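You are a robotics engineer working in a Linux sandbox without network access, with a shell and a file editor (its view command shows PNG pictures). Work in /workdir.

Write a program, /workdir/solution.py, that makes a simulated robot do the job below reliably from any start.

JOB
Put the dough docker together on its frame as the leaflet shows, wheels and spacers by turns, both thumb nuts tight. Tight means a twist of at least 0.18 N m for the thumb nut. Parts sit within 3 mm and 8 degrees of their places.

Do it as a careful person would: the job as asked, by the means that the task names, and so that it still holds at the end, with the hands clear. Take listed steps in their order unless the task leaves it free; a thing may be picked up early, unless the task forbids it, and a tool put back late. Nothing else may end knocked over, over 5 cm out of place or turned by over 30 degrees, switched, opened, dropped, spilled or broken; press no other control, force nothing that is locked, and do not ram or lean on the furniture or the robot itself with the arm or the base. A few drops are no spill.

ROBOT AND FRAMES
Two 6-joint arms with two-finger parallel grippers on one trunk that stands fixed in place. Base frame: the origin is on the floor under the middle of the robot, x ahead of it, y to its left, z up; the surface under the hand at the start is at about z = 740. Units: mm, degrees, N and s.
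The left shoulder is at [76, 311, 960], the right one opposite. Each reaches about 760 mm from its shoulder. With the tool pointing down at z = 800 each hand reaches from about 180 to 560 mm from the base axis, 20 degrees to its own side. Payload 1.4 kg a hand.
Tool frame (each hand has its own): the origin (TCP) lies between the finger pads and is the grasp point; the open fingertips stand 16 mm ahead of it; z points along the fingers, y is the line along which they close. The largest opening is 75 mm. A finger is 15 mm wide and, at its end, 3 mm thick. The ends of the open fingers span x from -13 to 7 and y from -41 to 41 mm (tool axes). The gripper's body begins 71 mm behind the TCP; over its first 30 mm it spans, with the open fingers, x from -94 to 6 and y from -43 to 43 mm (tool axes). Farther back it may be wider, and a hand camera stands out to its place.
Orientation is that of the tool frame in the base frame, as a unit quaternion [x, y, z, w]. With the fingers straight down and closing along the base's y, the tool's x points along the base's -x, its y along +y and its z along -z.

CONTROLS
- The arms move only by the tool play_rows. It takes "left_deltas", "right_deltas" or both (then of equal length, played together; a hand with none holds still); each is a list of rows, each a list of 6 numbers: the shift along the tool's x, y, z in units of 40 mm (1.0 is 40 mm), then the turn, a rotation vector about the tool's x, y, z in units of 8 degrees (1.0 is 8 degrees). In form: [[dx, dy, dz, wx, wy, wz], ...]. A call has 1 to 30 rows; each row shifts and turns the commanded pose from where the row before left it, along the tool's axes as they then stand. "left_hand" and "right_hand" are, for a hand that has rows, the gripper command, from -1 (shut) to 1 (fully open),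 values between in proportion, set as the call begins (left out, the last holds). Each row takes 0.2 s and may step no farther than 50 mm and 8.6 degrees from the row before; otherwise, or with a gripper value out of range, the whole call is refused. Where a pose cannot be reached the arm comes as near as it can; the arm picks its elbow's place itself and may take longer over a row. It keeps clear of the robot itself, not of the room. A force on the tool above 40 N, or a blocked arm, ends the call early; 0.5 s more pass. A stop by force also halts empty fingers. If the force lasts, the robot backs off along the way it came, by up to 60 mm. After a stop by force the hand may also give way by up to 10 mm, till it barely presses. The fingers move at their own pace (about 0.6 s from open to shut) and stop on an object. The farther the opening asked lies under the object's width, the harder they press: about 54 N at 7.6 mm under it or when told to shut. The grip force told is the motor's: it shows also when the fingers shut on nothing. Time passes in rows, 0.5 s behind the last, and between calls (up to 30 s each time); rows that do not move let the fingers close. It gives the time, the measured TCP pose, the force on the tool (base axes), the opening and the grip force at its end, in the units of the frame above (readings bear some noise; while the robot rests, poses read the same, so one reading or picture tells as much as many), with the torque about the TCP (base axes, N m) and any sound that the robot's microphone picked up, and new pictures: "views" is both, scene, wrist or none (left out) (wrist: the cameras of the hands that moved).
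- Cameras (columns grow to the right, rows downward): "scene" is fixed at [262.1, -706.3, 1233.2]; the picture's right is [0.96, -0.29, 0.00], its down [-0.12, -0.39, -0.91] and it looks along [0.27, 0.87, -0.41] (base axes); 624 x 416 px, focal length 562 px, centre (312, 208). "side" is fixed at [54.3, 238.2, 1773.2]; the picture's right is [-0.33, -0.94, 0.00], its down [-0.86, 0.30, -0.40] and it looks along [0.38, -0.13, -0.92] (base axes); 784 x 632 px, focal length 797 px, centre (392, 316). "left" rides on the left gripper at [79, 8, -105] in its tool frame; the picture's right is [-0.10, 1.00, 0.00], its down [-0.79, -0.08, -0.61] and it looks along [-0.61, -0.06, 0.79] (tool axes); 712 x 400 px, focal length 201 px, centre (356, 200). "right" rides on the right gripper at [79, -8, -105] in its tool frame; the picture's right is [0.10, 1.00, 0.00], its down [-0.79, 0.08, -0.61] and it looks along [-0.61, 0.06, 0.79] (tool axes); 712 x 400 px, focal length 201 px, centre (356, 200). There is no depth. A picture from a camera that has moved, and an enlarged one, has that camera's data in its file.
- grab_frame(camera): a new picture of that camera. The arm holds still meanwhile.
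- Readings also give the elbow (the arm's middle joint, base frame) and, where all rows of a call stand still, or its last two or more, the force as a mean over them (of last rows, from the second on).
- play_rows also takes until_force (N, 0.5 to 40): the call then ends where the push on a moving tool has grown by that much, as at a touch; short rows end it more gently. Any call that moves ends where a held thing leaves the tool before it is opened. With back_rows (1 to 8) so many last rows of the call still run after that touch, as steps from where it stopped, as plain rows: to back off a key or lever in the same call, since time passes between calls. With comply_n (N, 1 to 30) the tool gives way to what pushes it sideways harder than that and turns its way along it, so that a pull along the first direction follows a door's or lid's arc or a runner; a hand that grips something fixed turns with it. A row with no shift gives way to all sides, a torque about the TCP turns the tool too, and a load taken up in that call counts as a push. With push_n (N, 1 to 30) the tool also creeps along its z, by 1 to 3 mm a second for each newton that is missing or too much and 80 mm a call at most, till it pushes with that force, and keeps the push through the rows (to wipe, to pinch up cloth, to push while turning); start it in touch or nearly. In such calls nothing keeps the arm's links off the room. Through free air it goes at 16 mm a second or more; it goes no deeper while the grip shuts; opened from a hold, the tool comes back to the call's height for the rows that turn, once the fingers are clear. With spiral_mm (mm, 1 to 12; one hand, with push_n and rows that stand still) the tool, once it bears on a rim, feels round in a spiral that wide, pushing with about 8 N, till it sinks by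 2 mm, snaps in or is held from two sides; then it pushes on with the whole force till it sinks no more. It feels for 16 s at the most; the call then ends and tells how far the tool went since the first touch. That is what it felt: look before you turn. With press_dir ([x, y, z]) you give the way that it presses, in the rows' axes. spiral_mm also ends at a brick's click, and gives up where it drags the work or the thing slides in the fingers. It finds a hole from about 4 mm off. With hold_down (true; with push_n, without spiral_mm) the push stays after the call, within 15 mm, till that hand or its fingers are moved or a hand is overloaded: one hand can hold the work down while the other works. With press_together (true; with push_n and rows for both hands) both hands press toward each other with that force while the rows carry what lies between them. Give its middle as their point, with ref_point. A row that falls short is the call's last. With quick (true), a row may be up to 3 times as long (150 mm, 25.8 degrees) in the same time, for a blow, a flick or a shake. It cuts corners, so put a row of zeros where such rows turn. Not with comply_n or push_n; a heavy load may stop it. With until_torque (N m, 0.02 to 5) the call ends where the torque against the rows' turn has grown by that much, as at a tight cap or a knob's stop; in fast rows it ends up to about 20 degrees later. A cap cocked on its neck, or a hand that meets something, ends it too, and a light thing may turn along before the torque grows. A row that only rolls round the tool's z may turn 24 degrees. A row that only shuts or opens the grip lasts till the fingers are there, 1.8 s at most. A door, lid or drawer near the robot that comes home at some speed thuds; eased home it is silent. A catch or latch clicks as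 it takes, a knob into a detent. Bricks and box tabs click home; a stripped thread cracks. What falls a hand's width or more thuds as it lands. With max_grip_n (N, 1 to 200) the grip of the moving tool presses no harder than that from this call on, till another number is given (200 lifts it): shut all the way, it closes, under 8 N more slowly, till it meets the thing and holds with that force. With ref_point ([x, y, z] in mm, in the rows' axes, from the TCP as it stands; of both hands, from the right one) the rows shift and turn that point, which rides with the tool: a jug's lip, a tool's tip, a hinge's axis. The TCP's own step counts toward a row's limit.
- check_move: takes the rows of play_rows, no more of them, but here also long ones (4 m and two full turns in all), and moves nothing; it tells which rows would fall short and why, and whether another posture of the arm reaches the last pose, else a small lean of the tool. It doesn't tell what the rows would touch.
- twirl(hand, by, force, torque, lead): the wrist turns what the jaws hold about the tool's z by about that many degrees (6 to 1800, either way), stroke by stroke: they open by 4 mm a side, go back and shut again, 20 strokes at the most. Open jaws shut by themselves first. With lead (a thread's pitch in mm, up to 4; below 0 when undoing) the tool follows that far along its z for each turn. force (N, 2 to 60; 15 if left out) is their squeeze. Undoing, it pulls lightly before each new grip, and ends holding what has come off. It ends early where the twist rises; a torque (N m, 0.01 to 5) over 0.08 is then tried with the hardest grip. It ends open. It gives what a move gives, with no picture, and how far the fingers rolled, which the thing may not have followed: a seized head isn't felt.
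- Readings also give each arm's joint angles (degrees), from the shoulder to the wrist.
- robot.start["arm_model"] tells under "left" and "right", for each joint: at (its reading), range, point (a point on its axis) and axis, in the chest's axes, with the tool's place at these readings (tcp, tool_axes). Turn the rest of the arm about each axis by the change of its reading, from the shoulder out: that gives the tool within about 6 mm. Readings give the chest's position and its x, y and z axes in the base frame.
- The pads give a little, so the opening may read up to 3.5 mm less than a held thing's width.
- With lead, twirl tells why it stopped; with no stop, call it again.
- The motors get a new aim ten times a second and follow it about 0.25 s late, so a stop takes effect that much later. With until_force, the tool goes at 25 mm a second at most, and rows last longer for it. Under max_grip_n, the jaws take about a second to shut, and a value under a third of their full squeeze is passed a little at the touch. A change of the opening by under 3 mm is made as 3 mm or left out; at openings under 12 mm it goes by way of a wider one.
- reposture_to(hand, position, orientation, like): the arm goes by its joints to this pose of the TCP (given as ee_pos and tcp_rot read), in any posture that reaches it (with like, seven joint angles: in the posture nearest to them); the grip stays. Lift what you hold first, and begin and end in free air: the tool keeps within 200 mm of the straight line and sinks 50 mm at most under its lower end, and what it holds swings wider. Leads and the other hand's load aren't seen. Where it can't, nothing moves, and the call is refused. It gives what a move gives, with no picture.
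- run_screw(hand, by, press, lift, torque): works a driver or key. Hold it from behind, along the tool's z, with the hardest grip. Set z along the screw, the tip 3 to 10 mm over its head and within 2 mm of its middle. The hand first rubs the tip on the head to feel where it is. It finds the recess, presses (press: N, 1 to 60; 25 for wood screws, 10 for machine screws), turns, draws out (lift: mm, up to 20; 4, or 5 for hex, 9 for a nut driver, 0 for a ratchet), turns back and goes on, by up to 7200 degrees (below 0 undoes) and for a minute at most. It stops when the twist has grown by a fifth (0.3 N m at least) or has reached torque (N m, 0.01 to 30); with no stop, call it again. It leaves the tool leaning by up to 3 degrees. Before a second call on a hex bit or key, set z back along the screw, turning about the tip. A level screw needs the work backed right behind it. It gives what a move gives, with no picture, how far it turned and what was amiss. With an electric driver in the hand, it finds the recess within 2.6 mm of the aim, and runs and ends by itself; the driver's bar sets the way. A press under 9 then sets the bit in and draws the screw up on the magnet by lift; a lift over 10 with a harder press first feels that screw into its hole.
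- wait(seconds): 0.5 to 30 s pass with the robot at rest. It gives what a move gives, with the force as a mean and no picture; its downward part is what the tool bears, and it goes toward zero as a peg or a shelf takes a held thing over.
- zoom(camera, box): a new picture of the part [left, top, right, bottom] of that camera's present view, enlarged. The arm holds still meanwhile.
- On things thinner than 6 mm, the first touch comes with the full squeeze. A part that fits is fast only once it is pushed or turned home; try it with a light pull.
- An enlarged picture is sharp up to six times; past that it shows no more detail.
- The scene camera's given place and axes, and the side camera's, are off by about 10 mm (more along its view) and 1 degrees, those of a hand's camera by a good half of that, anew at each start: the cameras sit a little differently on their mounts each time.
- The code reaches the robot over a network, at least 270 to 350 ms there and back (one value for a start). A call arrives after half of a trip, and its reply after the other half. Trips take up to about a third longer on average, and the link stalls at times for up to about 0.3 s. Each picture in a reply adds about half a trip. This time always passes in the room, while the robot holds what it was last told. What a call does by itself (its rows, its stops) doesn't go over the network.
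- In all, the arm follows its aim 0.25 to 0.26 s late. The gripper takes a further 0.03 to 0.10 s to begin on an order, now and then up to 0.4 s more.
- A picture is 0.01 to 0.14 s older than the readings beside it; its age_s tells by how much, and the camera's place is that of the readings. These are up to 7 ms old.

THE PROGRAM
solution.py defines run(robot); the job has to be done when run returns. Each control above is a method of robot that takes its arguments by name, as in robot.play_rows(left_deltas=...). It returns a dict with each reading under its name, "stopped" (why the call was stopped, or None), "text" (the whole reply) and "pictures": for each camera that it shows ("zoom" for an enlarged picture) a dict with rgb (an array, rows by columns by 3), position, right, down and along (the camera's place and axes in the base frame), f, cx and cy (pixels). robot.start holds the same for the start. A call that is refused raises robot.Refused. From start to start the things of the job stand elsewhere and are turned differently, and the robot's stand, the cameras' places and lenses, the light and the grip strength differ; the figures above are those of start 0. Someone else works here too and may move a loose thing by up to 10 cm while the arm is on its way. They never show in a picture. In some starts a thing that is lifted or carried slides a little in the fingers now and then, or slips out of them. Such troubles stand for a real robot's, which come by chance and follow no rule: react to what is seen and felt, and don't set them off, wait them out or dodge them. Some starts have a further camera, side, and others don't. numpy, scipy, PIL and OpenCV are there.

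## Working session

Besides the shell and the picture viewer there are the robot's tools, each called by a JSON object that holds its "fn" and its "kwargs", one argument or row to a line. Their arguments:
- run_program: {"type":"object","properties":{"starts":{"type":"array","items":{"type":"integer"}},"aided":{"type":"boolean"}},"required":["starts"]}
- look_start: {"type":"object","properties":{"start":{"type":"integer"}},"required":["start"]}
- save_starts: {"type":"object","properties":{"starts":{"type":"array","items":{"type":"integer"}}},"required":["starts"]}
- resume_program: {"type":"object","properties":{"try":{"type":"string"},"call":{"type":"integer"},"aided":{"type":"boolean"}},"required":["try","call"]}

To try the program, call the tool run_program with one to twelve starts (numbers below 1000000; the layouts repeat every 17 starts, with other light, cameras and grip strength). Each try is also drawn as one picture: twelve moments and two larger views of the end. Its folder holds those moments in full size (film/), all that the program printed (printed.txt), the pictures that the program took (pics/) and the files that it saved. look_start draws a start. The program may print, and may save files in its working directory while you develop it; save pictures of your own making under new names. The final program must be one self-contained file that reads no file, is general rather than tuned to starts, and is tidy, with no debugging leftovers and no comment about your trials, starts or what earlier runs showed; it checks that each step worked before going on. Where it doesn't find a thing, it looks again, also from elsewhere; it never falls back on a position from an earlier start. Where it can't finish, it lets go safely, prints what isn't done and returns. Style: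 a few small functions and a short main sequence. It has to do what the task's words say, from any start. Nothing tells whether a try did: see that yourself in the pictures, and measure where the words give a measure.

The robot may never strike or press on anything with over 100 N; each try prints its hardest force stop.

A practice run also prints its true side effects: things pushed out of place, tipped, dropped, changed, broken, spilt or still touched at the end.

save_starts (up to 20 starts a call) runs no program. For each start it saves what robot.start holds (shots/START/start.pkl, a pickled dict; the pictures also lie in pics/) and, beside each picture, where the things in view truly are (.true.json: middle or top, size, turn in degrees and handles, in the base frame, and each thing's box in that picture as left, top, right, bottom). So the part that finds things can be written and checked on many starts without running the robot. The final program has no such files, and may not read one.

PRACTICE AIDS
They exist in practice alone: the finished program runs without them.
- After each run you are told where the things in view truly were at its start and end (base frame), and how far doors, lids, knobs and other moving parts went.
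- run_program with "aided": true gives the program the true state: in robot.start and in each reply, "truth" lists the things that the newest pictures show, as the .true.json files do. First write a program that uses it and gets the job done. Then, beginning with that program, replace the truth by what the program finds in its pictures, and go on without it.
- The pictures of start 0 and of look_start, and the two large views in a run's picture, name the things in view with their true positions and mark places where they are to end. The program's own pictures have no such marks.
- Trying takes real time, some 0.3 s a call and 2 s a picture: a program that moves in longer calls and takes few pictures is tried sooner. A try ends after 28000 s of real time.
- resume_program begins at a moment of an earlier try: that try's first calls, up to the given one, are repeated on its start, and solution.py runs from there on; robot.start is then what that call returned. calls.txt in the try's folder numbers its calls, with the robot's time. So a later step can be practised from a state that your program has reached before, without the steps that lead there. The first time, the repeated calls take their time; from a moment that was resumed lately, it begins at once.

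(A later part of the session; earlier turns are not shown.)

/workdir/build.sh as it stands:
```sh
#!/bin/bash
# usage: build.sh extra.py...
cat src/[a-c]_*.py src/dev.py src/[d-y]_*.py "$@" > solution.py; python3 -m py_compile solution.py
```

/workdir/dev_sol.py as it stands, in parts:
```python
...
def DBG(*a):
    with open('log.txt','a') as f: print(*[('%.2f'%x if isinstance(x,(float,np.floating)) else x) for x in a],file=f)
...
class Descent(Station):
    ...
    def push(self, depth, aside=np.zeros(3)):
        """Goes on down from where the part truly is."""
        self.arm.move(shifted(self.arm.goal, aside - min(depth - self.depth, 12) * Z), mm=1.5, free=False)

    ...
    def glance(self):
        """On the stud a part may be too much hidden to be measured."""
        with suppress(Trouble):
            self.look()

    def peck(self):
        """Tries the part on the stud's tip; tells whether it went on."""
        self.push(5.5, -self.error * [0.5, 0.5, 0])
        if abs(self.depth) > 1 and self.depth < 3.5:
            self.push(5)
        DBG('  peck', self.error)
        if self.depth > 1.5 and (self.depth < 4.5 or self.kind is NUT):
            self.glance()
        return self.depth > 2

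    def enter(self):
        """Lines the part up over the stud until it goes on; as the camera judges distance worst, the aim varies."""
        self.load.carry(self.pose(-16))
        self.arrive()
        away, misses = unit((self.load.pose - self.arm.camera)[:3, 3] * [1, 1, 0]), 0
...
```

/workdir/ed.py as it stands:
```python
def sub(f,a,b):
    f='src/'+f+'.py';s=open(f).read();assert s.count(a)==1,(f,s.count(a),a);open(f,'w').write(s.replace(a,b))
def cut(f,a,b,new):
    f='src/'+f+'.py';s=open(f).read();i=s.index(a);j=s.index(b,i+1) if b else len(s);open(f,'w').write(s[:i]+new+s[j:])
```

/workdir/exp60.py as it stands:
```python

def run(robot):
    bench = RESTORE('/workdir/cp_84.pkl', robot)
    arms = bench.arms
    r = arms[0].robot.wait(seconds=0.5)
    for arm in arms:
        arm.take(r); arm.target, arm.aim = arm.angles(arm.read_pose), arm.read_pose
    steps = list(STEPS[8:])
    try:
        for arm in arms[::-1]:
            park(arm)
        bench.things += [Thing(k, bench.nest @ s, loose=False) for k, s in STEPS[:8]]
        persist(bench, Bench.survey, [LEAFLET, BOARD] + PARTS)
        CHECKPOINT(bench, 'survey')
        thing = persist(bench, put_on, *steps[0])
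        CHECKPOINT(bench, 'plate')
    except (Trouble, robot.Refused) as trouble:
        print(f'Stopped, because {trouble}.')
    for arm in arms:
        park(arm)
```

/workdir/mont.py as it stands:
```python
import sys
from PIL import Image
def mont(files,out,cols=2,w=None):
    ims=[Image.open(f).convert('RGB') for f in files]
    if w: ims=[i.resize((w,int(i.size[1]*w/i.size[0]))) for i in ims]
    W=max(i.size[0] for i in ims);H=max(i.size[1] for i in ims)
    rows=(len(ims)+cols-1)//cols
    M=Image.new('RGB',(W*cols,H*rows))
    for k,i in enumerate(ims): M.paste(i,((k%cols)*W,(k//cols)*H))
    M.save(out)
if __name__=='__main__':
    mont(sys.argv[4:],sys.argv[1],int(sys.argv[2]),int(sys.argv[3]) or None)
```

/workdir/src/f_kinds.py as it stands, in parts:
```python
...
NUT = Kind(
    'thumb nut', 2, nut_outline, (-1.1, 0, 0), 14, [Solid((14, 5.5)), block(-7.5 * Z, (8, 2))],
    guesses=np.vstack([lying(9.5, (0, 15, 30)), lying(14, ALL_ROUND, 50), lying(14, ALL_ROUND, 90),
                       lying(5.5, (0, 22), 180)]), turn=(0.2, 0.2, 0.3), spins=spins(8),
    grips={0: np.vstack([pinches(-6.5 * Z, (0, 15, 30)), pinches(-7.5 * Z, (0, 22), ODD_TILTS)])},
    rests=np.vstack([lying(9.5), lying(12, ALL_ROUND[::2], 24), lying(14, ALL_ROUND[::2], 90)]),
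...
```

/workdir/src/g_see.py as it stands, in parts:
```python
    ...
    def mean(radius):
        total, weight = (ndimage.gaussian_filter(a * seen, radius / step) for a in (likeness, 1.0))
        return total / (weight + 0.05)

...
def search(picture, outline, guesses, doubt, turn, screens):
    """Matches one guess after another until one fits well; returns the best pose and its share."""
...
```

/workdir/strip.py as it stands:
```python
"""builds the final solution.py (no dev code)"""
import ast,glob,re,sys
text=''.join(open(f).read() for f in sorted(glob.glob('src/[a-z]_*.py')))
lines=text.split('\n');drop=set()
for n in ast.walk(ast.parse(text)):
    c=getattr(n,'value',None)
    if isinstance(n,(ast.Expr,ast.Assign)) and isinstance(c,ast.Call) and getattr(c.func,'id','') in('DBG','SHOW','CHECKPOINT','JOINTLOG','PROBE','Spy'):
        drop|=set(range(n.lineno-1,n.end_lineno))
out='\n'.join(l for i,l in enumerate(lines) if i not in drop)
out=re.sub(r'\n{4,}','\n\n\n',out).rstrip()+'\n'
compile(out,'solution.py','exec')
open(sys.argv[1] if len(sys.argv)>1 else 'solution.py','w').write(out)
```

```bash
cd /workdir && grep -vE "^rake" runs/039_start84/log.txt | cut -c1-150 | awk 'NR<=42' ; echo ...; grep -nE "TROUBLE|plan|STOPPED|SEATED|CAUGHT|found|SOUND|width" runs/039_start84/log.txt | cut -c1-200; grep -c "lower" runs/039_start84/log.txt
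```

```text
view left (-25, 250, 1040, 22) ['leaflet', 'board', 'thumb nut', 'side plate']
  identify leaflet [707.71 -53.8 ] 0.98 [693.04 -84.53 739.34]
  identify board [447.   185.51] 0.95 [438.25 186.65 750.07]
  identify thumb nut [498.    56.51] 0.90 [505.7   45.29 748.19]
  identify thumb nut [357.   -51.49] 0.97 [361.87 -64.28 748.25]
  identify side plate [387.17 234.64] 0.48 [392.4  244.83 751.47]
  identify side plate [381.   230.51] 0.91 [371.64 228.4  744.35]
CHECKPOINT survey call 11 time 731.80
plan si@367,228 l c8.0 t46 h18 t 731.80
  identify side plate [367.1 228.8] 1.00 [362.91 229.11 752.45]
  neighbour board 0.89 [-2.72  1.45 -1.63]
  approach [-4.19  0.31 -1.06] 0.87 cost inf
plan si@362,229 l c14.4 t24 h19 ->300,3 y0 T0 t 740.60
  identify side plate [362.91 229.11] 1.00 [363.93 229.21 751.48]
  neighbour board 0.89 [-0.08 -0.68 -2.39]
  approach [ 1.02  0.11 -1.74] 0.52 cost 1.48
  measure side plate 0.97 [-0.8  -1.73  0.12] [-0.14  0.22 -0.15]
  at hold [-0.45 -0.25  0.15]
  width 25.40
  measure side plate 0.98 [-0.21  0.67 -0.17] [-0.27  0.09  0.33]
  measure side plate 0.95 [ 0.71 -1.63  0.02] [0.33 0.37 0.29]
plan si@301,3 r c3.3 t37 h39 t 776.50
  identify side plate [301.47   3.39] 0.99 [302.06   8.09 744.25]
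  approach [0.59 4.7  0.77] 1.29 cost 1.04
  measure side plate 0.99 [ 0.88 -1.03  0.68] [-0.2  -0.15 -0.16]
  at hold [ 0.93 -0.86  0.37]
  width 24.90
  measure side plate 0.95 [ 0.78  2.58 -1.04] [ 0.16  0.05 -0.09]
  descent cost 0.71 gap 1 heading 90.72
  measure side plate 0.94 [-0.59 -0.28  0.31] [-0.24  0.22 -0.03]
  sight 0.85 [ 1.64 -3.13  3.6 ] [-0.21  0.31 -0.1 ] error [-2.78  0.76 15.23] miss [-1.17 -1.25  2.41] 
  sight 0.75 [ 1.49 -3.7   3.81] [-0.07  0.27 -0.17] error [-2.63  1.37 15.02] miss [-1.17 -1.25  2.41] 
  measure side plate 0.91 [ 0.16  0.59 -0.11] [-0.12  0.28  0.1 ]
  sight 0.74 [ 2.1  -3.89  3.71] [-0.13  0.36 -0.15] error [-0.31  2.54  3.87] miss [ 0.26  2.22 -0.28] 
  measure side plate 0.93 [-0.14  0.37 -0.18] [-0.09 -0.69  0.07]
  sight 0.76 [ 1.91 -4.04  3.91] [-0.19  0.37 -0.16] error [-0.21  2.2   3.05] miss [-0.47  1.92 -0.85] 
  measure side plate 0.94 [ 0.24 -0.37 -0.53] [-0.03  0.74 -0.11]
  sight 0.73 [ 1.77 -3.94  3.84] [-0.28  0.38 -0.15] error [-0.56  1.92  3.61] miss [-0.92  1.94 -0.52] 
  measure side plate 0.92 [-0.05  0.53  0.01] [-0.19 -0.06  0.14]
  sight 0.72 [ 1.33 -3.14  4.09] [-0.27  0.44 -0.13] error [-0.74  0.8   0.44] miss [-1.29  1.39 -3.33] 
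  peck [ 1.71 -0.53 -0.18]
  measure side plate 0.94 [ 0.08  0.4  -0.33] [-0.13 -0.19  0.01]
...
9:plan si@367,228 l c8.0 t46 h18 t 731.80
13:plan si@362,229 l c14.4 t24 h19 ->300,3 y0 T0 t 740.60
19:  width 25.40
22:plan si@301,3 r c3.3 t37 h39 t 776.50
27:  width 24.90
107:  found [-6.86 -8.45  0.  ] 15.37 for 19.00 20.50
110:  found [-8.06 -3.3   0.  ] 1.87 for 2.97 19.78
119:TROUBLE the side plate is not to be seen in its place
150:plan si@544,-216 r c14.3 t31 h61 ->380,-196 y59 T0 t 1052.70
155:  width 25.30
158:plan si@378,-197 r c3.7 t38 h-48 t 1097.40
163:  width 25.00
187:  found [ 0.22  0.9  -0.  ] 19.34 for 19.00 3.22
188:SEATED side plate t 1153.90
24
```

```bash
cd /workdir && sed -n 43,119p runs/039_start84/log.txt | cut -c1-125 | sed 's/measure side plate/m/; s/  */ /g'; ls runs/039_start84/v*.jpg | sed 's/.*\///' | tr '\n' ' '
```

```text
 sight 0.69 [ 1.26 -2.72 3.9 ] [-0.31 0.44 -0.08] error [0.05 1.37 4.86] miss [-0.13 1.79 0.57] 
 m 0.93 [ 0.16 -0.25 0.16] [-0.04 0.06 0.01]
 sight 0.75 [ 1.44 -3.51 4.14] [-0.35 0.39 -0.11] error [-0.03 2.05 4.35] miss [0.05 1.17 0.52] 
 m 0.92 [-0.4 0.6 -0.26] [0.01 0.6 0.06]
 sight 0.68 [ 2.04 -4.42 3.94] [-0.39 0.36 -0.15] error [0.72 1.13 7.55] miss [1.16 0.22 3.29] 
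 m 0.92 [-0.53 0.63 -0.1 ] [-0.19 -0.33 0.05]
 sight 0.72 [ 1.81 -4.61 4. ] [-0.43 0.39 -0.13] error [ 1.43 -0.68 6.34] miss [ 1.04 -1.11 2.35] 
 m 0.95 [-0.25 0.34 -0.13] [-0.01 0.16 0.05]
 sight 0.73 [ 1.58 -4.17 4.07] [-0.43 0.4 -0.1 ] error [-0.93 -0.79 -0.07] miss [-1.29 -0.4 -4.06] 
 m 0.93 [-0.26 0.56 -0.4 ] [-0.2 0.02 0.03]
 sight 0.75 [ 0.93 -2.41 4.22] [-0.4 0.41 -0.02] error [-0.79 0.23 2.15] miss [-1.53 1.9 -1.77] 
 peck [ 2.95 0.4 -2.73]
 m 0.95 [-0.11 0.58 0.2 ] [-0.06 0.52 -0.02]
 sight 0.83 [ 1.15 -3.17 3.93] [-0.39 0.42 -0.01] error [ 2.59 1.74 -2.33] miss [1.12 2.5 3.66] 
 before [ 2.74 1.9 -2.21]
 lower 13 0 [ 3.48 3.46 -3.55] [2.0, 0.5, 6.3]
 m 0.95 [-0.53 1.17 0.16] [-0.01 -0.29 0.09]
 sight 0.75 [ 0.93 -2.83 4. ] [-0.37 0.45 0.02] error [0. 1.68 0.04] miss [-0.17 1.6 6.94] 
 before [ 1.94 1.39 -2.16]
 lower 13 1 [ 2.82 3.61 -3.54] [1.7, -0.9, 7.3]
 before [ 0.86 0.56 -3.06]
 lower 13 2 [ 4.98 1.75 -3.39] [0.0, 0.3, 5.3]
 before [ 3.15 2.24 -2.92]
 lower 13 3 [ 3.81 3.73 -3.52] [0.7, -1.3, 7.5]
 before [ 2.38 1.62 -2.86]
 lower 13 4 [ 3.15 3.42 -3.56] [1.3, -0.8, 7.7]
 before [ 2.97 1.27 -3.03]
 lower 13 5 [ 5.07 1.93 -3.6 ] [0.8, -1.7, 5.4]
 before [ 2.33 2.81 -3.14]
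 lower 13 6 [ 3.92 4.64 -3.71] [1.4, 0.6, 7.2]
 m 0.91 [-0.11 0.06 -0.21] [-0.09 0.26 -0.03]
 sight 0.75 [ 2.54 -4.3 3.83] [-0.35 0.5 0. ] error [-0.15 2.75 -0.44] miss [1.66 1.82 6.15] 
 before [ 0.97 2.37 -2.93]
 lower 13 7 [ 2.19 3.88 -3.1 ] [4.2, 0.8, 6.2]
 before [ 2.99 3.48 -2.76]
 lower 13 8 [ 4.44 3.21 -3.41] [-3.7, -2.3, 5.3]
 before [ 1.95 4.73 -3.04]
 lower 13 9 [ 2.83 4.76 -3.39] [0.5, -1.2, 6.3]
 before [ 4.95 2.36 -2.74]
 lower 13 10 [ 5.01 3.58 -3.54] [0.7, -0.8, 7.0]
 before [ 5.02 3.91 -2.71]
 lower 13 11 [ 6.31 5.02 -3.66] [-0.3, -0.2, 7.0]
 before [ 4.59 3.15 -3.1 ]
 lower 13 12 [ 4.96 3.43 -3.53] [0.8, -1.1, 6.0]
 m 0.93 [ 0.21 0.64 -0.39] [-0.37 0.79 -0.07]
 sight 0.77 [ 2.05 -3.13 3.79] [-0.37 0.55 0.07] error [ 3.51 2.04 -2.53] miss [2.47 3.09 4.09] 
 before [ 4.8 2.62 -2. ]
 lower 13 13 [ 5.94 4.76 -3.47] [0.1, -0.3, 5.5]
 before [ 5.14 2.79 -2.7 ]
 lower 13 14 [ 5.77 3.67 -3.19] [2.8, 0.2, 8.5]
 before [ 5.31 0.51 -2.3 ]
 lower 13 15 [ 4.86 3.85 -3.26] [4.1, -0.9, 7.1]
 before [ 4.79 2.64 -2.99]
 lower 13 16 [ 5.41 4.21 -3.49] [1.6, -1.0, 6.6]
 before [ 2.87 3.55 -3.3 ]
 lower 13 17 [ 3. 4.06 -3.49] [0.9, -0.2, 6.3]
 before [ 5.32 1.03 -3.29]
 lower 13 18 [ 4.83 3.91 -3.79] [-5.6, -2.8, 4.4]
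 m 0.91 [ 0.48 1.06 -0.59] [-0.47 -0.02 0.13]
 sight 0.75 [ 1.68 -1.86 3.76] [-0.36 0.63 0.15] error [2.32 4.45 0.7 ] miss [1.8 4.74 7.3 ] 
 before [ 3.01 4.61 -3.07]
 lower 13 19 [ 3.96 6.8 -2.97] [1.1, -0.5, 5.9]
 sight 0.66 [ 1.88 -2.53 3.91] [-0.3 0.63 0.16] miss [ 3.25 5.45 20.1 ] 
 m 0.73 [-6.68 -8.54 3.75] [-20.5 -0.08 -0.16]
 found [-6.86 -8.45 0. ] 15.37 for 19.00 20.50
 sight 0.66 [ 1.87 -2.46 3.81] [-0.26 0.63 0.18] miss [ 3.25 5.45 20.09] 
 m 0.66 [-7.99 -3.43 1.21] [-19.67 -2.07 -0.51]
 found [-8.06 -3.3 0. ] 1.87 for 2.97 19.78
 sight 0.76 [ 1.83 -2.33 4.09] [-0.19 0.54 0.12] miss [2.04 4.69 4.05] 
 m 0.56 [3.42 2.46 5.36] [ 3.06 -0.35 0.11]
 sight 0.91 [0.32 0.66 0.66] [-0.36 -0.08 -0.3 ] miss [ 2.7 0.62 -0.19] 
 sight 0.85 [0.52 0.67 0.48] [-0.28 -0.04 -0.27] miss [ 2.7 0.63 -0.19] 
 m 0.52 [2.44 5.26 3.23] [ 3.03 -0.11 0.12]
 sight 0.94 [ 0.44 -1.24 -0.13] [ 0.15 -0.19 -0.07] miss [ 0.23 -1.37 -1. ] 
 sight 0.78 [ 0.43 -1.13 -0.15] [ 0.08 -0.19 0.04] miss [ 0.23 -1.37 -0.99] 
 m 0.52 [-25.14 4.75 -7.22] [ 0.1 20.63 1.97]
TROUBLE the side plate is not to be seen in its place
v001_id_leafl.jpg v002_id_board.jpg v003_id_thumb.jpg v004_id_thumb.jpg v005_id_side.jpg v006_id_side.jpg v007_id_side.jpg v008_id_side.jpg v009_m_side.jpg v010_m_side.jpg v011_m_side.jpg v012_id_side.jpg v013_m_side.jpg v014_m_side.jpg v015_m_side.jpg v016_tips.jpg v017_tips.jpg v018_m_side.jpg v019_tips.jpg v020_m_side.jpg v021_tips.jpg v022_m_side.jpg v023_tips.jpg v024_m_side.jpg v025_tips.jpg v026_m_side.jpg v027_tips.jpg v028_m_side.jpg v029_tips.jpg v030_m_side.jpg v031_tips.jpg v032_m_side.jpg v033_tips.jpg v034_m_side.jpg v035_tips.jpg v036_m_side.jpg v037_tips.jpg v038_m_side.jpg v039_tips.jpg v040_m_side.jpg v041_tips.jpg v042_m_side.jpg v043_tips.jpg v044_m_side.jpg v045_tips.jpg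 v046_m_side.jpg v047_tips.jpg v048_tips.jpg v049_m_side.jpg v050_tips.jpg v051_m_side.jpg v052_tips.jpg v053_m_side.jpg v054_tips.jpg v055_tips.jpg v056_m_side.jpg v057_tips.jpg v058_tips.jpg v059_m_side.jpg v060_id_side.jpg v061_id_side.jpg v062_id_side.jpg v063_id_side.jpg v064_id_side.jpg v065_id_side.jpg v066_id_side.jpg v067_id_side.jpg v068_id_side.jpg v069_id_side.jpg v070_id_side.jpg v071_id_side.jpg v072_id_side.jpg v073_id_side.jpg v074_id_side.jpg v075_id_side.jpg v076_id_side.jpg v077_id_side.jpg v078_id_side.jpg v079_id_side.jpg v080_id_side.jpg v081_id_side.jpg v082_id_side.jpg v083_id_side.jpg v084_id_side.jpg v085_m_side.jpg v086_m_side.jpg v087_m_side.jpg v088_id_side.jpg v089_m_side.jpg v090_m_side.jpg v091_m_side.jpg v092_tips.jpg v093_tips.jpg v094_m_side.jpg v095_tips.jpg v096_m_side.jpg v097_tips.jpg v098_m_side.jpg v099_tips.jpg v100_tips.jpg v101_m_side.jpg 
```

```bash
cd /workdir/runs/039_start84 && python3 ../../mont.py /tmp/a.png 3 620 v024_m_side.jpg v025_tips.jpg v038_m_side.jpg v039_tips.jpg v040_m_side.jpg v044_m_side.jpg v046_m_side.jpg v047_tips.jpg v049_m_side.jpg v056_m_side.jpg v059_m_side.jpg v096_m_side.jpg; sed -n 164,188p log.txt | cut -c1-125 | sed 's/measure side plate/m/; s/  */ /g'
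```

```text
 m 0.90 [ 1.82 1.09 -1.02] [0.3 0.41 0.21]
 descent cost 0.74 gap 1 heading 90.96
 m 0.94 [-0.12 0.19 -0.19] [-0.24 0.42 -0.03]
 sight 0.87 [ 2.16 -2.89 3.42] [ 0.3 0.41 -0.05] error [-1.92 2.27 12.71] miss [ 0.21 -0.32 -0.02] 
 sight 0.76 [ 2.17 -2.94 3.42] [ 0.37 0.41 -0.07] error [-1.94 2.34 12.6 ] miss [ 0.21 -0.32 -0.12] 
 m 0.95 [-0.31 0.82 -0.12] [-0.09 -0.47 0. ]
 sight 0.77 [ 2.29 -2.63 3.1 ] [ 0.44 0.46 -0.04] error [ 0.54 -0.11 3.2 ] miss [ 0.49 0. -1.14] 
 peck [ 1.9 1.34 -1.89]
 m 0.93 [-0.34 0.72 -0.54] [-0.03 0.82 0.07]
 sight 0.81 [ 1.93 -2.42 2.69] [0.46 0.49 0.03] error [ 1.89 1.84 -2.12] miss [1.28 1.78 5.12] 
 before [ 1.98 2.29 -1.99]
 lower 13 0 [ 3.04 3.56 -2.57] [-0.1, -0.1, 7.2]
 m 0.98 [0.21 0.01 0.39] [-1.04 -0.19 0.02]
 sight 0.72 [ 1.75 -1.6 3.38] [0.51 0.52 0.07] error [ 0.91 1.53 -0.71] miss [0.77 1.97 6.76] 
 before [ 2.66 1.35 -2.09]
 lower 13 1 [ 3. 3.19 -3.07] [-1.5, -0.8, 5.9]
 before [ 2.77 1.5 -2.75]
 lower 13 2 [ 3.4 3.26 -3.4 ] [-1.4, -0.6, 6.3]
 before [ 0.06 2.98 -7.44]
 lower 13 3 [ 0.65 3.55 -20.4 ] [1.9, 0.5, 1.2]
 down 18.00 [ 0.81 1.22 -19.4 ] [4.4, 2.2, -1.8]
 sight 0.75 [ 1.16 -0.62 2.14] [0.33 0.47 0.14] miss [-0.12 2.22 -0.07] 
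 m 0.91 [ 0.2 0.9 -0.34] [-3.19 -0.43 -0.01]
 found [ 0.22 0.9 -0. ] 19.34 for 19.00 3.22
SEATED side plate t 1153.90
```

View /tmp/a.png

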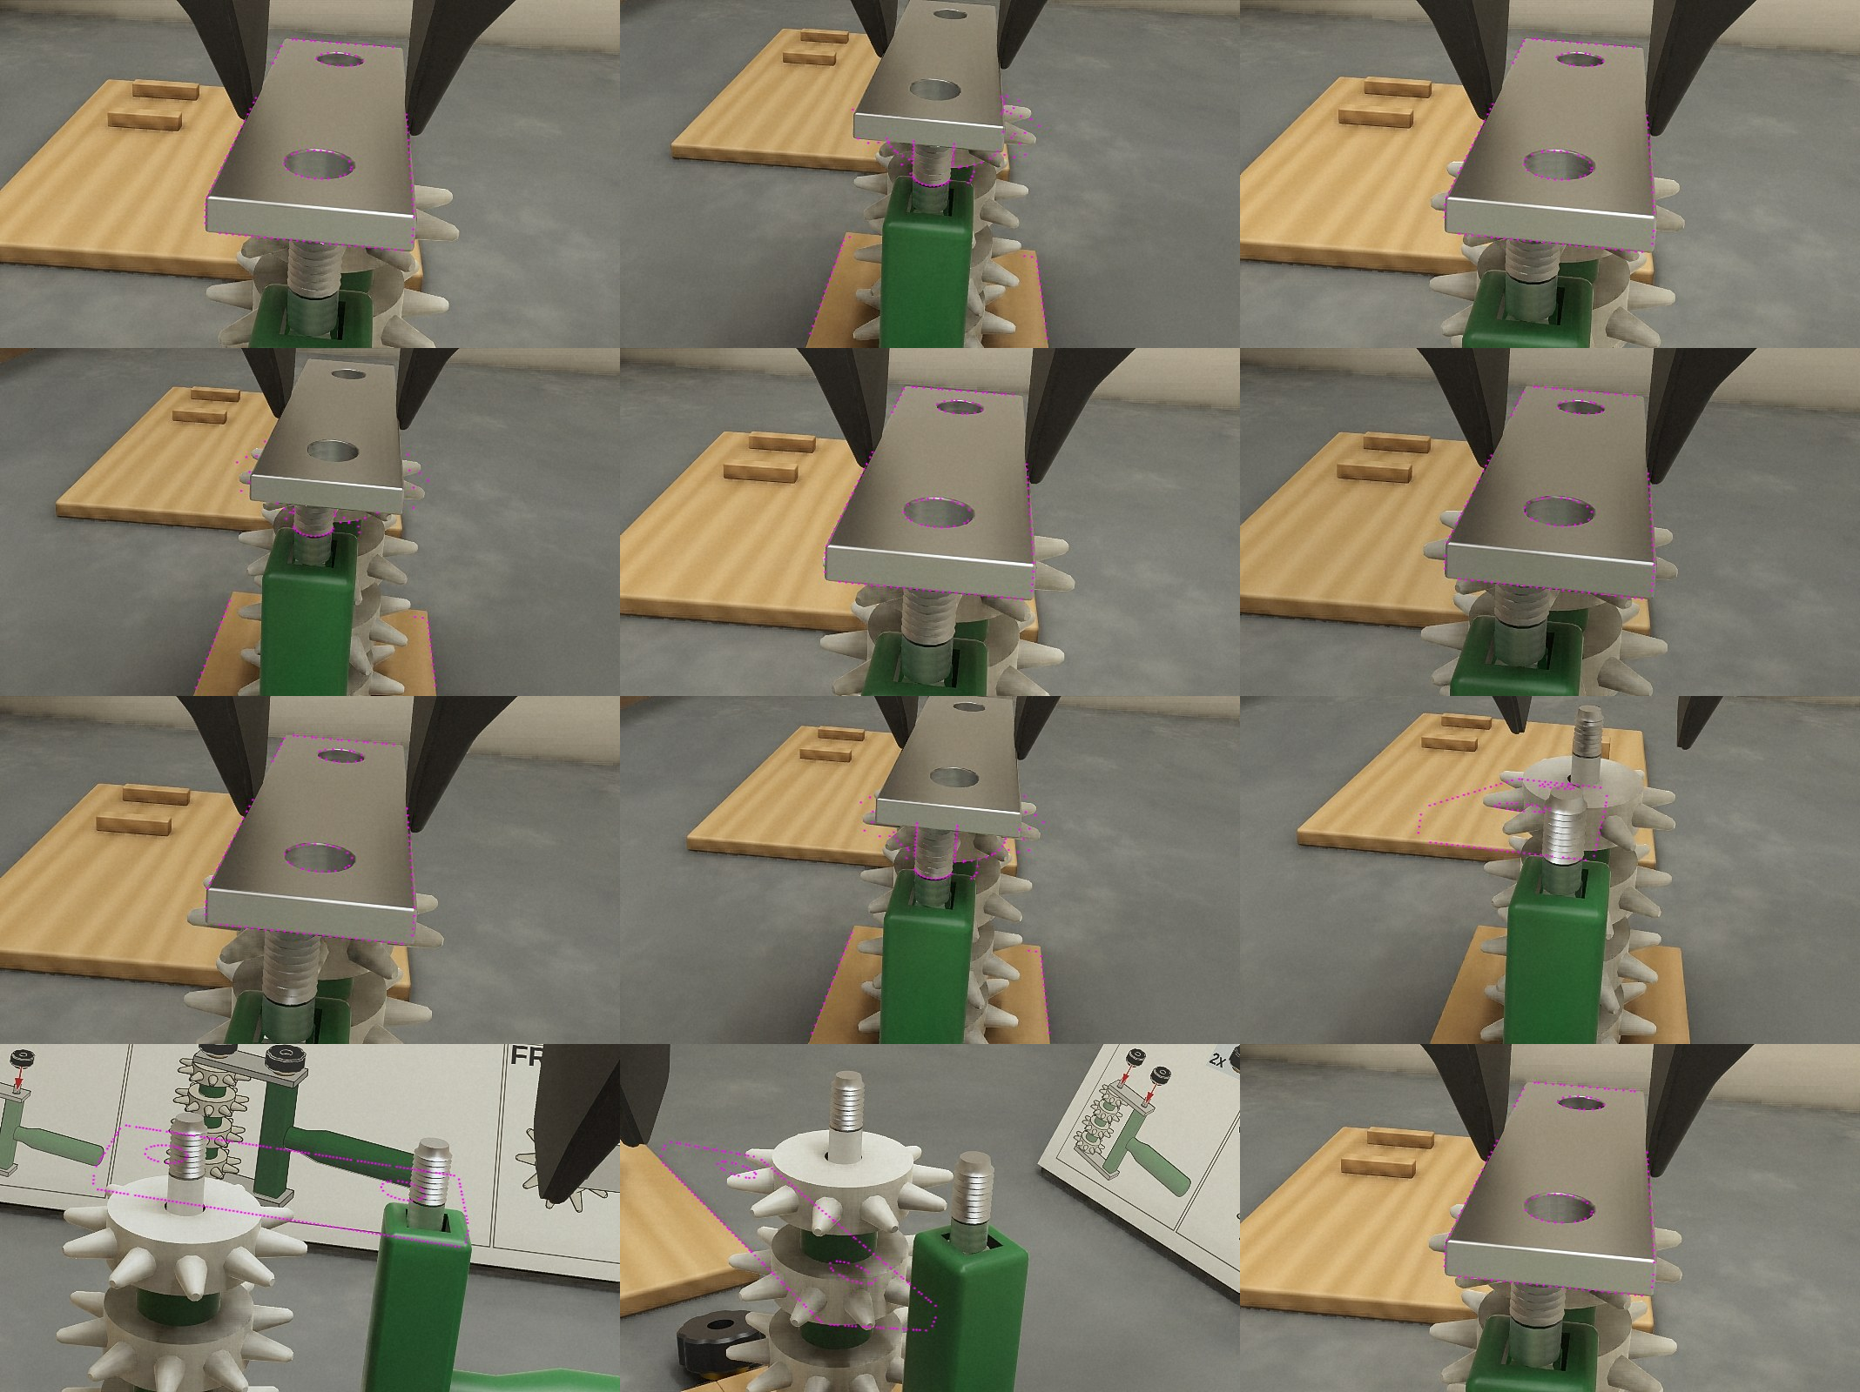

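```bash
cd /workdir && cat > t65.py <<'E'
import re,glob,collections
import numpy as np
S=collections.defaultdict(list)
for f in sorted(glob.glob('runs/029_*/log.txt')+glob.glob('runs/03[0-3]_*/log.txt')):
    kind=None;last=None;seq=None;npk=0
    for l in open(f):
        v=lambda s:[float(x) for x in re.search(r'\[([^\]]*)\]',s).group(1).split()]
        if l.startswith('plan'):kind=l.split()[-0+1][:2] if 'aside' not in l else None;seq=None;npk=0
        if l.startswith('  peck'):last=-v(l)[2];pk=last;seq=[];npk+=1
        if l.startswith('  sight') and 'error' in l and seq==[]:last=-v(l[l.index('error'):])[2]
        if l.startswith('  lower 13') and seq is not None:
            if not seq:S[kind].append((f[5:16],pk,last,seq,npk))
            seq.append(round(-v(l)[2],1))
for k,r in S.items():
    print(k,len(r),'accepted depth pct',np.percentile([x[2] for x in r],[0,10,50,90]).round(1),'share<5: %.2f'%np.mean([x[2]<5 for x in r]),'pecks',np.bincount([x[4] for x in r]))
    for x in r:
        if x[3][0]<8:print('   ',x[0],'%.1f %.1f'%x[1:3],x[3][:12],len(x[3]))
E
python3 t65.py; grep -n "^THREAD" src/*.py
```

```text
wh 139 accepted depth pct [2.8 4.3 5.5 7.3] share<5: 0.29 pecks [  0 119  14   1   2   0   0   2   0   0   1]
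sp 104 accepted depth pct [3.7 4.4 5.8 7.5] share<5: 0.21 pecks [ 0 99  3  0  2]
ha 30 accepted depth pct [3.1 3.8 5.8 7.4] share<5: 0.30 pecks [ 0 21  6  1  2]
si 29 accepted depth pct [2.2 3.7 5.8 8.8] share<5: 0.34 pecks [ 0 23  3  1  0  0  0  0  0  1  0  1]
src/a_geo.py:24:THREAD, PITCH = 5.0, 1.25       # how far below a stud's tip its thread takes a nut, and the thread's pitch
```

```bash
cd /workdir && python3 - <<'E'
from ed import *
sub('i_work',"""            self.glance()
        return self.depth > 2
""","""            self.glance()
        sure = 2 if self.kind is NUT else 5
        if 2 < self.depth < sure:
            self.push(10)
            DBG('  again', self.error)
        return self.depth > sure
""")
E
./build.sh exp60.py
```

```text
(no output)
```

{"fn": "resume_program", "kwargs": {
  "try": "034_start84",
  "call": 482
}}

```text
start 84: the program ran to its end; ended at 896 s after 127 calls; force stops 0; side effects: none; picture: runs/040_start84/film.png
truly, at the start (base frame, mm): spiked wheel middle [385.0, -140.0, 746.0], turned 175.0 degrees; spacer ring middle [586.0, -9.0, 746.0], turned -153.0 degrees; spiked wheel middle [624.0, -135.0, 746.0], turned -34.0 degrees; spacer ring middle [590.0, 180.0, 746.0], turned 129.0 degrees; spiked wheel middle [332.0, -243.0, 746.0], turned 19.0 degrees; spacer ring middle [608.0, 328.0, 746.0], turned -133.0 degrees; spiked wheel middle [528.0, -229.0, 746.0], turned 151.0 degrees; docker handle middle [602.0, 27.0, 751.0], turned 95.0 degrees; side plate middle [391.0, 230.0, 761.0], turned -88.0 degrees; thumb nut middle [362.0, -68.0, 747.0], turned -152.0 degrees; thumb nut middle [507.0, 39.0, 749.0], turned -176.0 degrees; dough docker frame middle [507.0, -60.0, 810.0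], turned -90.0 degrees; parts board middle [443.0, 181.0, 762.0], turned -88.0 degrees; mozzarella slice middle [460.0, -398.0, 754.0], turned -30.0 degrees; black olive middle [526.0, -398.0, 757.0], turned 7.0 degrees; mozzarella slice middle [457.0, -462.0, 754.0], turned 30.0 degrees
truly, at the end (base frame, mm): spiked wheel middle [508.0, -34.0, 768.0], turned 172.0 degrees; spacer ring middle [508.0, -34.0, 827.0], turned -127.0 degrees; spiked wheel middle [508.0, -33.0, 839.0], turned -18.0 degrees; spacer ring middle [508.0, -33.0, 780.0], turned 108.0 degrees; spiked wheel middle [508.0, -33.0, 815.0], turned 76.0 degrees; spacer ring middle [508.0, -33.0, 804.0], turned -167.0 degrees; spiked wheel middle [508.0, -33.0, 792.0], turned 157.0 degrees; docker handle middle [508.0, -140.0, 803.0], turned -90.0 degrees; side plate middle [508.0, -60.0, 850.0], turned 90.0 degrees; thumb nut middle [362.0, -68.0, 747.0], turned -152.0 degrees; thumb nut middle [507.0, 39.0, 749.0], turned -176.0 degrees; mozzarella slice middle [460.0, -398.0, 754.0], turned -30.0 degrees; mozzarella slice middle [457.0, -462.0, 754.0], turned 30.0 degrees; parts board middle [443.0, 181.0, 762.0], turned -88.0 degrees; black olive middle [526.0, -398.0, 757.0], turned 7.0 degrees; mushroom cap middle [523.0, -462.0, 756.0], turned 67.0 degrees
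```

```bash
cd /workdir && grep -E "plan|peck|again|lower|found|SEATED|TROUBLE" runs/040_start84/log.txt | cut -c1-120; python3 strip.py && python3 lint.py; diff sol_034.py solution.py
```

```text
plan si@367,228 l c7.6 t45 h17 t 731.80
plan si@362,229 l c14.4 t24 h19 ->300,3 y0 T0 t 740.60
plan si@301,2 r c3.5 t38 h38 t 776.70
  peck [ 1.44  0.91 -2.52]
  again [ 0.96  1.17 -2.73]
  peck [ 2.02  0.87 -2.7 ]
  again [ 2.7   2.84 -2.95]
  peck [ 1.84  1.41 -2.7 ]
  again [ 2.32  1.21 -2.94]
  peck [ 0.1   0.37 -2.05]
  again [ 2.25  3.09 -3.14]
  peck [ 2.1   1.47 -2.83]
  again [ 2.78  2.19 -2.75]
  peck [-0.02  1.13 -6.31]
  lower 13 0 [  0.24  -0.3  -17.21] [0.6, -0.1, -0.7]
  found [-0.16  2.46 -0.  ] 19.65 for 19.00 3.01
SEATED side plate t 889.50
unknown attrs ['Refused', 'play_rows', 'start', 'x']
unused defs ['run']
unused globals ['run']
long lines []
911c911,912
<     grips={fee: pinches(place, [90], TILTS[3:]) for fee, place in ((0, -7 * Z), (0.7, (0, -11, -6)), (1, -2 * Z))},
---
>     grips={0: pinches(-7 * Z, [90], TILTS[3:]), 0.7: pinches((0, -11, -6), [90], TILTS[3:]),
>            1: pinches(-2 * Z, [90], TILTS[3:]), 3: np.vstack([pinches((0, end, -2), [90]) for end in (-26, 26)])},
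925a927
> FOOTING = block(-40 * Z, (95, 100, 40))     # the board and all that is under it
1093,1097c1095,1098
<         """The pose moved along the way, by the small error that would leave a thing in the air or in the table."""
<         hull = apply(T, kind.hull)
<         board = [solid for thing in self.of(BOARD) for solid in thing.solids if kind in PARTS]
<         gap = min(hull[:, 2].min() - TABLE, clearance(board, hull))
<         return shifted(T, -np.clip(gap, -most, most) * way / way[2])
---
>         """The pose moved along the way until the thing rests on the table or the board; most limits its sinking."""
>         hull, boards = apply(T, kind.hull), self.of(BOARD) * (kind in PARTS)
>         ground = [solid.placed(board.pose) for board in boards for solid in [FOOTING, *BOARD.solids]]
>         return shifted(T, -min(hull[:, 2].min() - TABLE, clearance(ground, hull), most) * way / way[2])
1207c1208
<     """For each arm and hold. The camera has to see the part's mouth over the stud."""
---
>     """For each arm and hold. The camera has to see the part's mouth over the stud; a hold at its end won't do."""
1217c1218
<     return costs + np.square((tilt - 36) / 15)
---
>     return np.where(abs(at(kind.holds, PAD)[:, 1]) < 15, costs + np.square((tilt - 36) / 15), np.inf)
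1570c1571,1574
<         return self.depth > 2
---
>         sure = 2 if self.kind is NUT else 5
>         if 2 < self.depth < sure:
>             self.push(10)
>         return self.depth > sure
1688a1693
>             print(f'Trying again, because {trouble}.')
```

```bash
cd /workdir && cp solution.py sol_041.py && for f in runs/029_*/log.txt runs/03[01]_*/log.txt; do awk -v f=${f:5:11} '/^plan/{k=$2" "$3} /STOPPED|TROUBLE/{print f, k, substr($0,1,110)}' $f; done | sed 's/play_rows//' | awk '{k=$1" "$2" "$4" "$5" "$6" "$7" "$8; if(!(k in s)){s[k]=1; print}}' | cut -c1-150 | head -70
```

```text
029_start37 ha@261,27 l TROUBLE the handle lies badly in the fingers
029_start38 aside ha@549,354   STOPPED  stopped in row 29 (left hand): the held thing left the tool; the commanded pose is now the
029_start38 aside ha@549,354 TROUBLE the left arm was stopped: stopped in row 29 (left hand): the held thing left the tool; the commanded p
029_start38 sp@390,10 r TROUBLE the fingers missed the spacer
029_start38 si@495,318 l TROUBLE the frame is not to be seen in its nest
029_start38 si@495,312 l TROUBLE the frame is not to be seen in its nest
029_start38 si@379,-2 r TROUBLE the frame is not to be seen in its nest
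029_start38 si@385,4 r TROUBLE the frame is not to be seen in its nest
029_start38 si@385,7 r TROUBLE the frame is not to be seen in its nest
029_start38 si@380,-104 r TROUBLE the frame is not to be seen in its nest
029_start38 si@384,-104 r TROUBLE the frame is not to be seen in its nest
029_start38 si@385,-104 r TROUBLE the frame is not to be seen in its nest
029_start40 wh@405,-134 l TROUBLE a wheel is no longer where it was
029_start40 wh@638,-115 r TROUBLE no spacer was found where a hand can take it
029_start42 wh@351,-82 l TROUBLE the fingers missed the wheel
029_start44 th@354,194 r TROUBLE a thumb nut is no longer where it was
029_start45 wh@614,-143 r TROUBLE no spacer was found where a hand can take it
029_start46 sp@597,46 l TROUBLE no wheel was found where a hand can take it
029_start47 aside ha@621,57 TROUBLE a spacer is no longer where it was
029_start47 aside ha@621,57 TROUBLE no spacer was found where a hand can take it
029_start49 sp@548,-200 r TROUBLE a spacer is no longer where it was
029_start49 aside ha@624,2 TROUBLE a spacer is no longer where it was
029_start49 aside ha@624,2 TROUBLE no spacer was found where a hand can take it
030_start51 wh@415,-138 l TROUBLE a wheel is no longer where it was
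030_start53 th@554,216 l TROUBLE the fingers missed the thumb nut
030_start55 aside ha@551,354 TROUBLE the fingers missed the handle
030_start55 si@494,319 l TROUBLE the frame is not to be seen in its nest
030_start55 si@493,314 l TROUBLE the frame is not to be seen in its nest
030_start60 si@514,306 l TROUBLE the side plate is not where it should be
030_start60 si@507,305 l TROUBLE the side plate is not where it should be
030_start62 wh@504,-130 l TROUBLE a wheel is no longer where it was
030_start62 ha@561,423 l TROUBLE the handle lies badly in the fingers
031_start68 th@495,165 l TROUBLE the thumb nut is not where it should be
031_start70 wh@632,-154 r TROUBLE the fingers missed the wheel
031_start70 si@513,291 l   STOPPED  stopped in row 3 (left hand): the held thing left the tool; the commanded pose is now the 
031_start70 si@513,291 l TROUBLE the left arm was stopped: stopped in row 3 (left hand): the held thing left the tool; the commanded po
031_start72 wh@433,-146 l TROUBLE a wheel is no longer where it was
031_start72 si@500,324 l TROUBLE the side plate is not where it should be
031_start74 si@454,269 l   STOPPED  stopped in row 3 (left hand): the held thing left the tool; the commanded pose is now the 
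031_start74 si@454,269 l TROUBLE the left arm was stopped: stopped in row 3 (left hand): the held thing left the tool; the commanded po
031_start75 sp@367,141 r TROUBLE a spacer is no longer where it was
031_start76 wh@412,-206 r TROUBLE a wheel is no longer where it was
031_start77 wh@526,-151 r TROUBLE a wheel is no longer where it was
031_start77 wh@455,-132 l TROUBLE no handle was found where a hand can take it
031_start77 ha@680,-40 l TROUBLE no handle was found where a hand can take it
031_start77 ha@678,-42 l TROUBLE no handle was found where a hand can take it
031_start77 ha@678,-41 l TROUBLE no handle was found where a hand can take it
031_start77 ha@679,-41 l TROUBLE no handle was found where a hand can take it
```

```bash
cd /workdir && for r in 031_start70 031_start74 029_start38; do echo == $r; n=$(grep -n STOPPED runs/$r/log.txt | head -1 | cut -d: -f1); sed -n "$((n-8)),$((n+12))p" runs/$r/log.txt | cut -c1-130 | grep -v TROUBLE; done; for r in 030_start60 031_start72 031_start68; do echo == $r; n=$(grep -n "is not where it should" runs/$r/log.txt | head -1 | cut -d: -f1); sed -n "$((n-5)),$((n+3))p" runs/$r/log.txt | cut -c1-130; done
```

```text
== 031_start70
CHECKPOINT step7 call 396 time 634.50
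plan si@513,291 l c3.5 t43 h86 t 634.50
  identify side plate [513.13 291.19] 1.00 [510.75 290.37 760.22]
  neighbour board 0.82 [ 0.72  1.53 -3.01]
  approach [-2.38 -0.82  1.13] 1.77 cost 1.01
  measure side plate 0.93 [-0.08 -3.82  0.84] [-0.24  0.06 -0.38]
  at hold [-1.2  -0.8  -0.38]
  width 24.80
  STOPPED play_rows stopped in row 3 (left hand): the held thing left the tool; the commanded pose is now the measured one
view left (-25, 250, 1040, 22) ['side plate']
  identify side plate [510.57 292.18] 0.99 [529.25 290.89 756.53]
plan si@527,290 l c6.8 t43 h87 t 664.80
  identify side plate [527.91 290.73] 1.00 [524.68 289.42 760.26]
  neighbour board 0.83 [-0.37 -0.67 -2.72]
  neighbour thumb nut 1.00 [ 0.69 -1.63 -2.88]
  approach [-3.22 -1.31  2.35] 1.75 cost 0.98
  measure side plate 0.95 [-0.12 -1.84  0.44] [-0.2   0.11 -0.11]
  at hold [-1.33  0.4  -0.23]
  width 25.20
  measure side plate 0.91 [-1.16 -0.33  0.4 ] [ 0.5  -0.39 -0.18]
== 031_start74
CHECKPOINT step7 call 453 time 666.20
plan si@454,269 l c3.0 t41 h-85 t 666.20
  identify side plate [454.34 269.71] 0.97 [452.76 266.54 759.66]
  neighbour board 0.85 [-1.66 -1.79 -2.12]
  approach [-1.58 -3.17 -3.03] 2.14 cost 0.96
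  measure side plate 0.96 [-0.1   1.51  1.66] [-0.84 -0.46 -0.34]
  at hold [-0.95 -1.71  0.39]
  width 25.00
  STOPPED play_rows stopped in row 3 (left hand): the held thing left the tool; the commanded pose is now the measured one
view left (-25, 250, 1040, 22) ['side plate']
  identify side plate [452.88 268.06] 0.99 [454.51 269.12 760.45]
plan si@453,268 l c3.2 t43 h91 t 695.20
  identify side plate [453.11 268.99] 1.00 [448.63 271.06 761.65]
  neighbour board 0.87 [-1.01  3.44 -1.32]
  approach [-4.48  2.07 -0.71] 1.54 cost 1.13
  measure side plate 0.99 [-0.38 -1.01  0.27] [-0.29  0.07 -0.12]
  at hold [-0.47 -0.34 -1.2 ]
  width 25.00
  measure side plate 0.88 [-1.1   2.73 -0.79] [ 0.37 -0.01  0.2 ]
  descent cost 1.16 gap 1 heading -89.00
== 029_start38
  identify handle [549.21 354.3 ] 0.92 [544.49 353.07 758.49]
  neighbour board 0.50 [-3.95  0.64 -5.86]
  neighbour side plate 0.04 [ 9.8  15.51  3.26]
  approach [-4.72 -1.23 -4.4 ] 1.41 cost 0.72
  measure handle 0.94 [-0.56 -0.99 -0.06] [-0.11 -0.52  0.09]
  at hold [-0.54  0.05  1.3 ]
  width 21.70
  measure handle 0.88 [0.31 0.48 1.13] [ 0.32  0.19 -0.94]
  STOPPED play_rows stopped in row 29 (left hand): the held thing left the tool; the commanded pose is now the measured one
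  SOUND heard: thud
plan wh@433,-147 l c1.7 t42 h8 t 132.60
  identify wheel [ 433.4  -147.52] 0.88 [ 427.21 -157.48  749.82]
  approach [-6.18 -9.96  3.68] 1.24 cost 0.58
  measure wheel 0.91 [-1.76 -0.58  0.12] [ 0.06  0.07 -0.14]
  at hold [ 1.4  -1.03  0.55]
  width 31.50
  measure wheel 0.87 [ 0.96 -0.86 -0.93] [ 0.04  0.62 -7.86]
  descent cost 0.75 gap 1.00 heading -33.52
  measure wheel 0.89 [-0.73  0.32 -0.66] [-0.04  0.17  0.06]
  sight 0.91 [-1.23 -0.88 -0.87] [-0.33  0.14  0.23] error [ 1.03  1.67 16.64] miss [-0.34  1.04 -0.25] 
== 030_start60
  approach [-5.27 -1.68 -2.8 ] 2.40 cost 1.53
  measure side plate 0.96 [ 0.01 -0.1   0.  ] [-0.06 -0.3  -0.05]
  at hold [-0.1  -1.04 -0.3 ]
  width 25.40
  measure side plate 0.59 [0.58 1.55 3.58] [-9.24 -0.08 -1.41]
TROUBLE the side plate is not where it should be
plan si@507,305 l c6.0 t47 h93 t 698.20
  identify side plate [507.47 305.37] 0.98 [508.11 304.34 760.8 ]
  neighbour board 0.76 [ 1.48  2.21 -2.38]
== 031_start72
  approach [-7.67  3.48 -3.82] 2.68 cost 2.21
  measure side plate 0.59 [0.48 1.88 0.77] [-0.62  0.38  0.96]
  at hold [-0.57  0.24  1.11]
  width 25.10
  measure side plate 0.55 [-0.3   0.46  2.57] [-1.79  0.36  0.54]
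TROUBLE the side plate is not where it should be
plan si@492,326 l c11.3 t49 h84 t 877.00
  identify side plate [492.99 326.68] 0.78 [490.27 326.2  758.34]
  neighbour board 0.71 [-0.59 -2.1  -6.55]
== 031_start68
  approach [ 0.62  0.85 -0.35] 7.97 cost 0.91
  measure thumb nut 0.83 [-0.13 -2.34 -1.44] [ 0.47  0.89 33.61]
  at hold [ 5.53 -2.38 16.96]
  width 26.00
  measure thumb nut 0.35 [ 3.56  2.16 -0.59] [-1.32 -9.03  0.81]
TROUBLE the thumb nut is not where it should be
plan th@488,166 l c7.5 t19 h-76 ->320,205 y180 T89 t 1123.40
  identify thumb nut [488.6  166.72] 0.95 [502.95 162.07 752.26]
  approach [14.34 -4.65 -0.48] 3.64 cost 0.96
```

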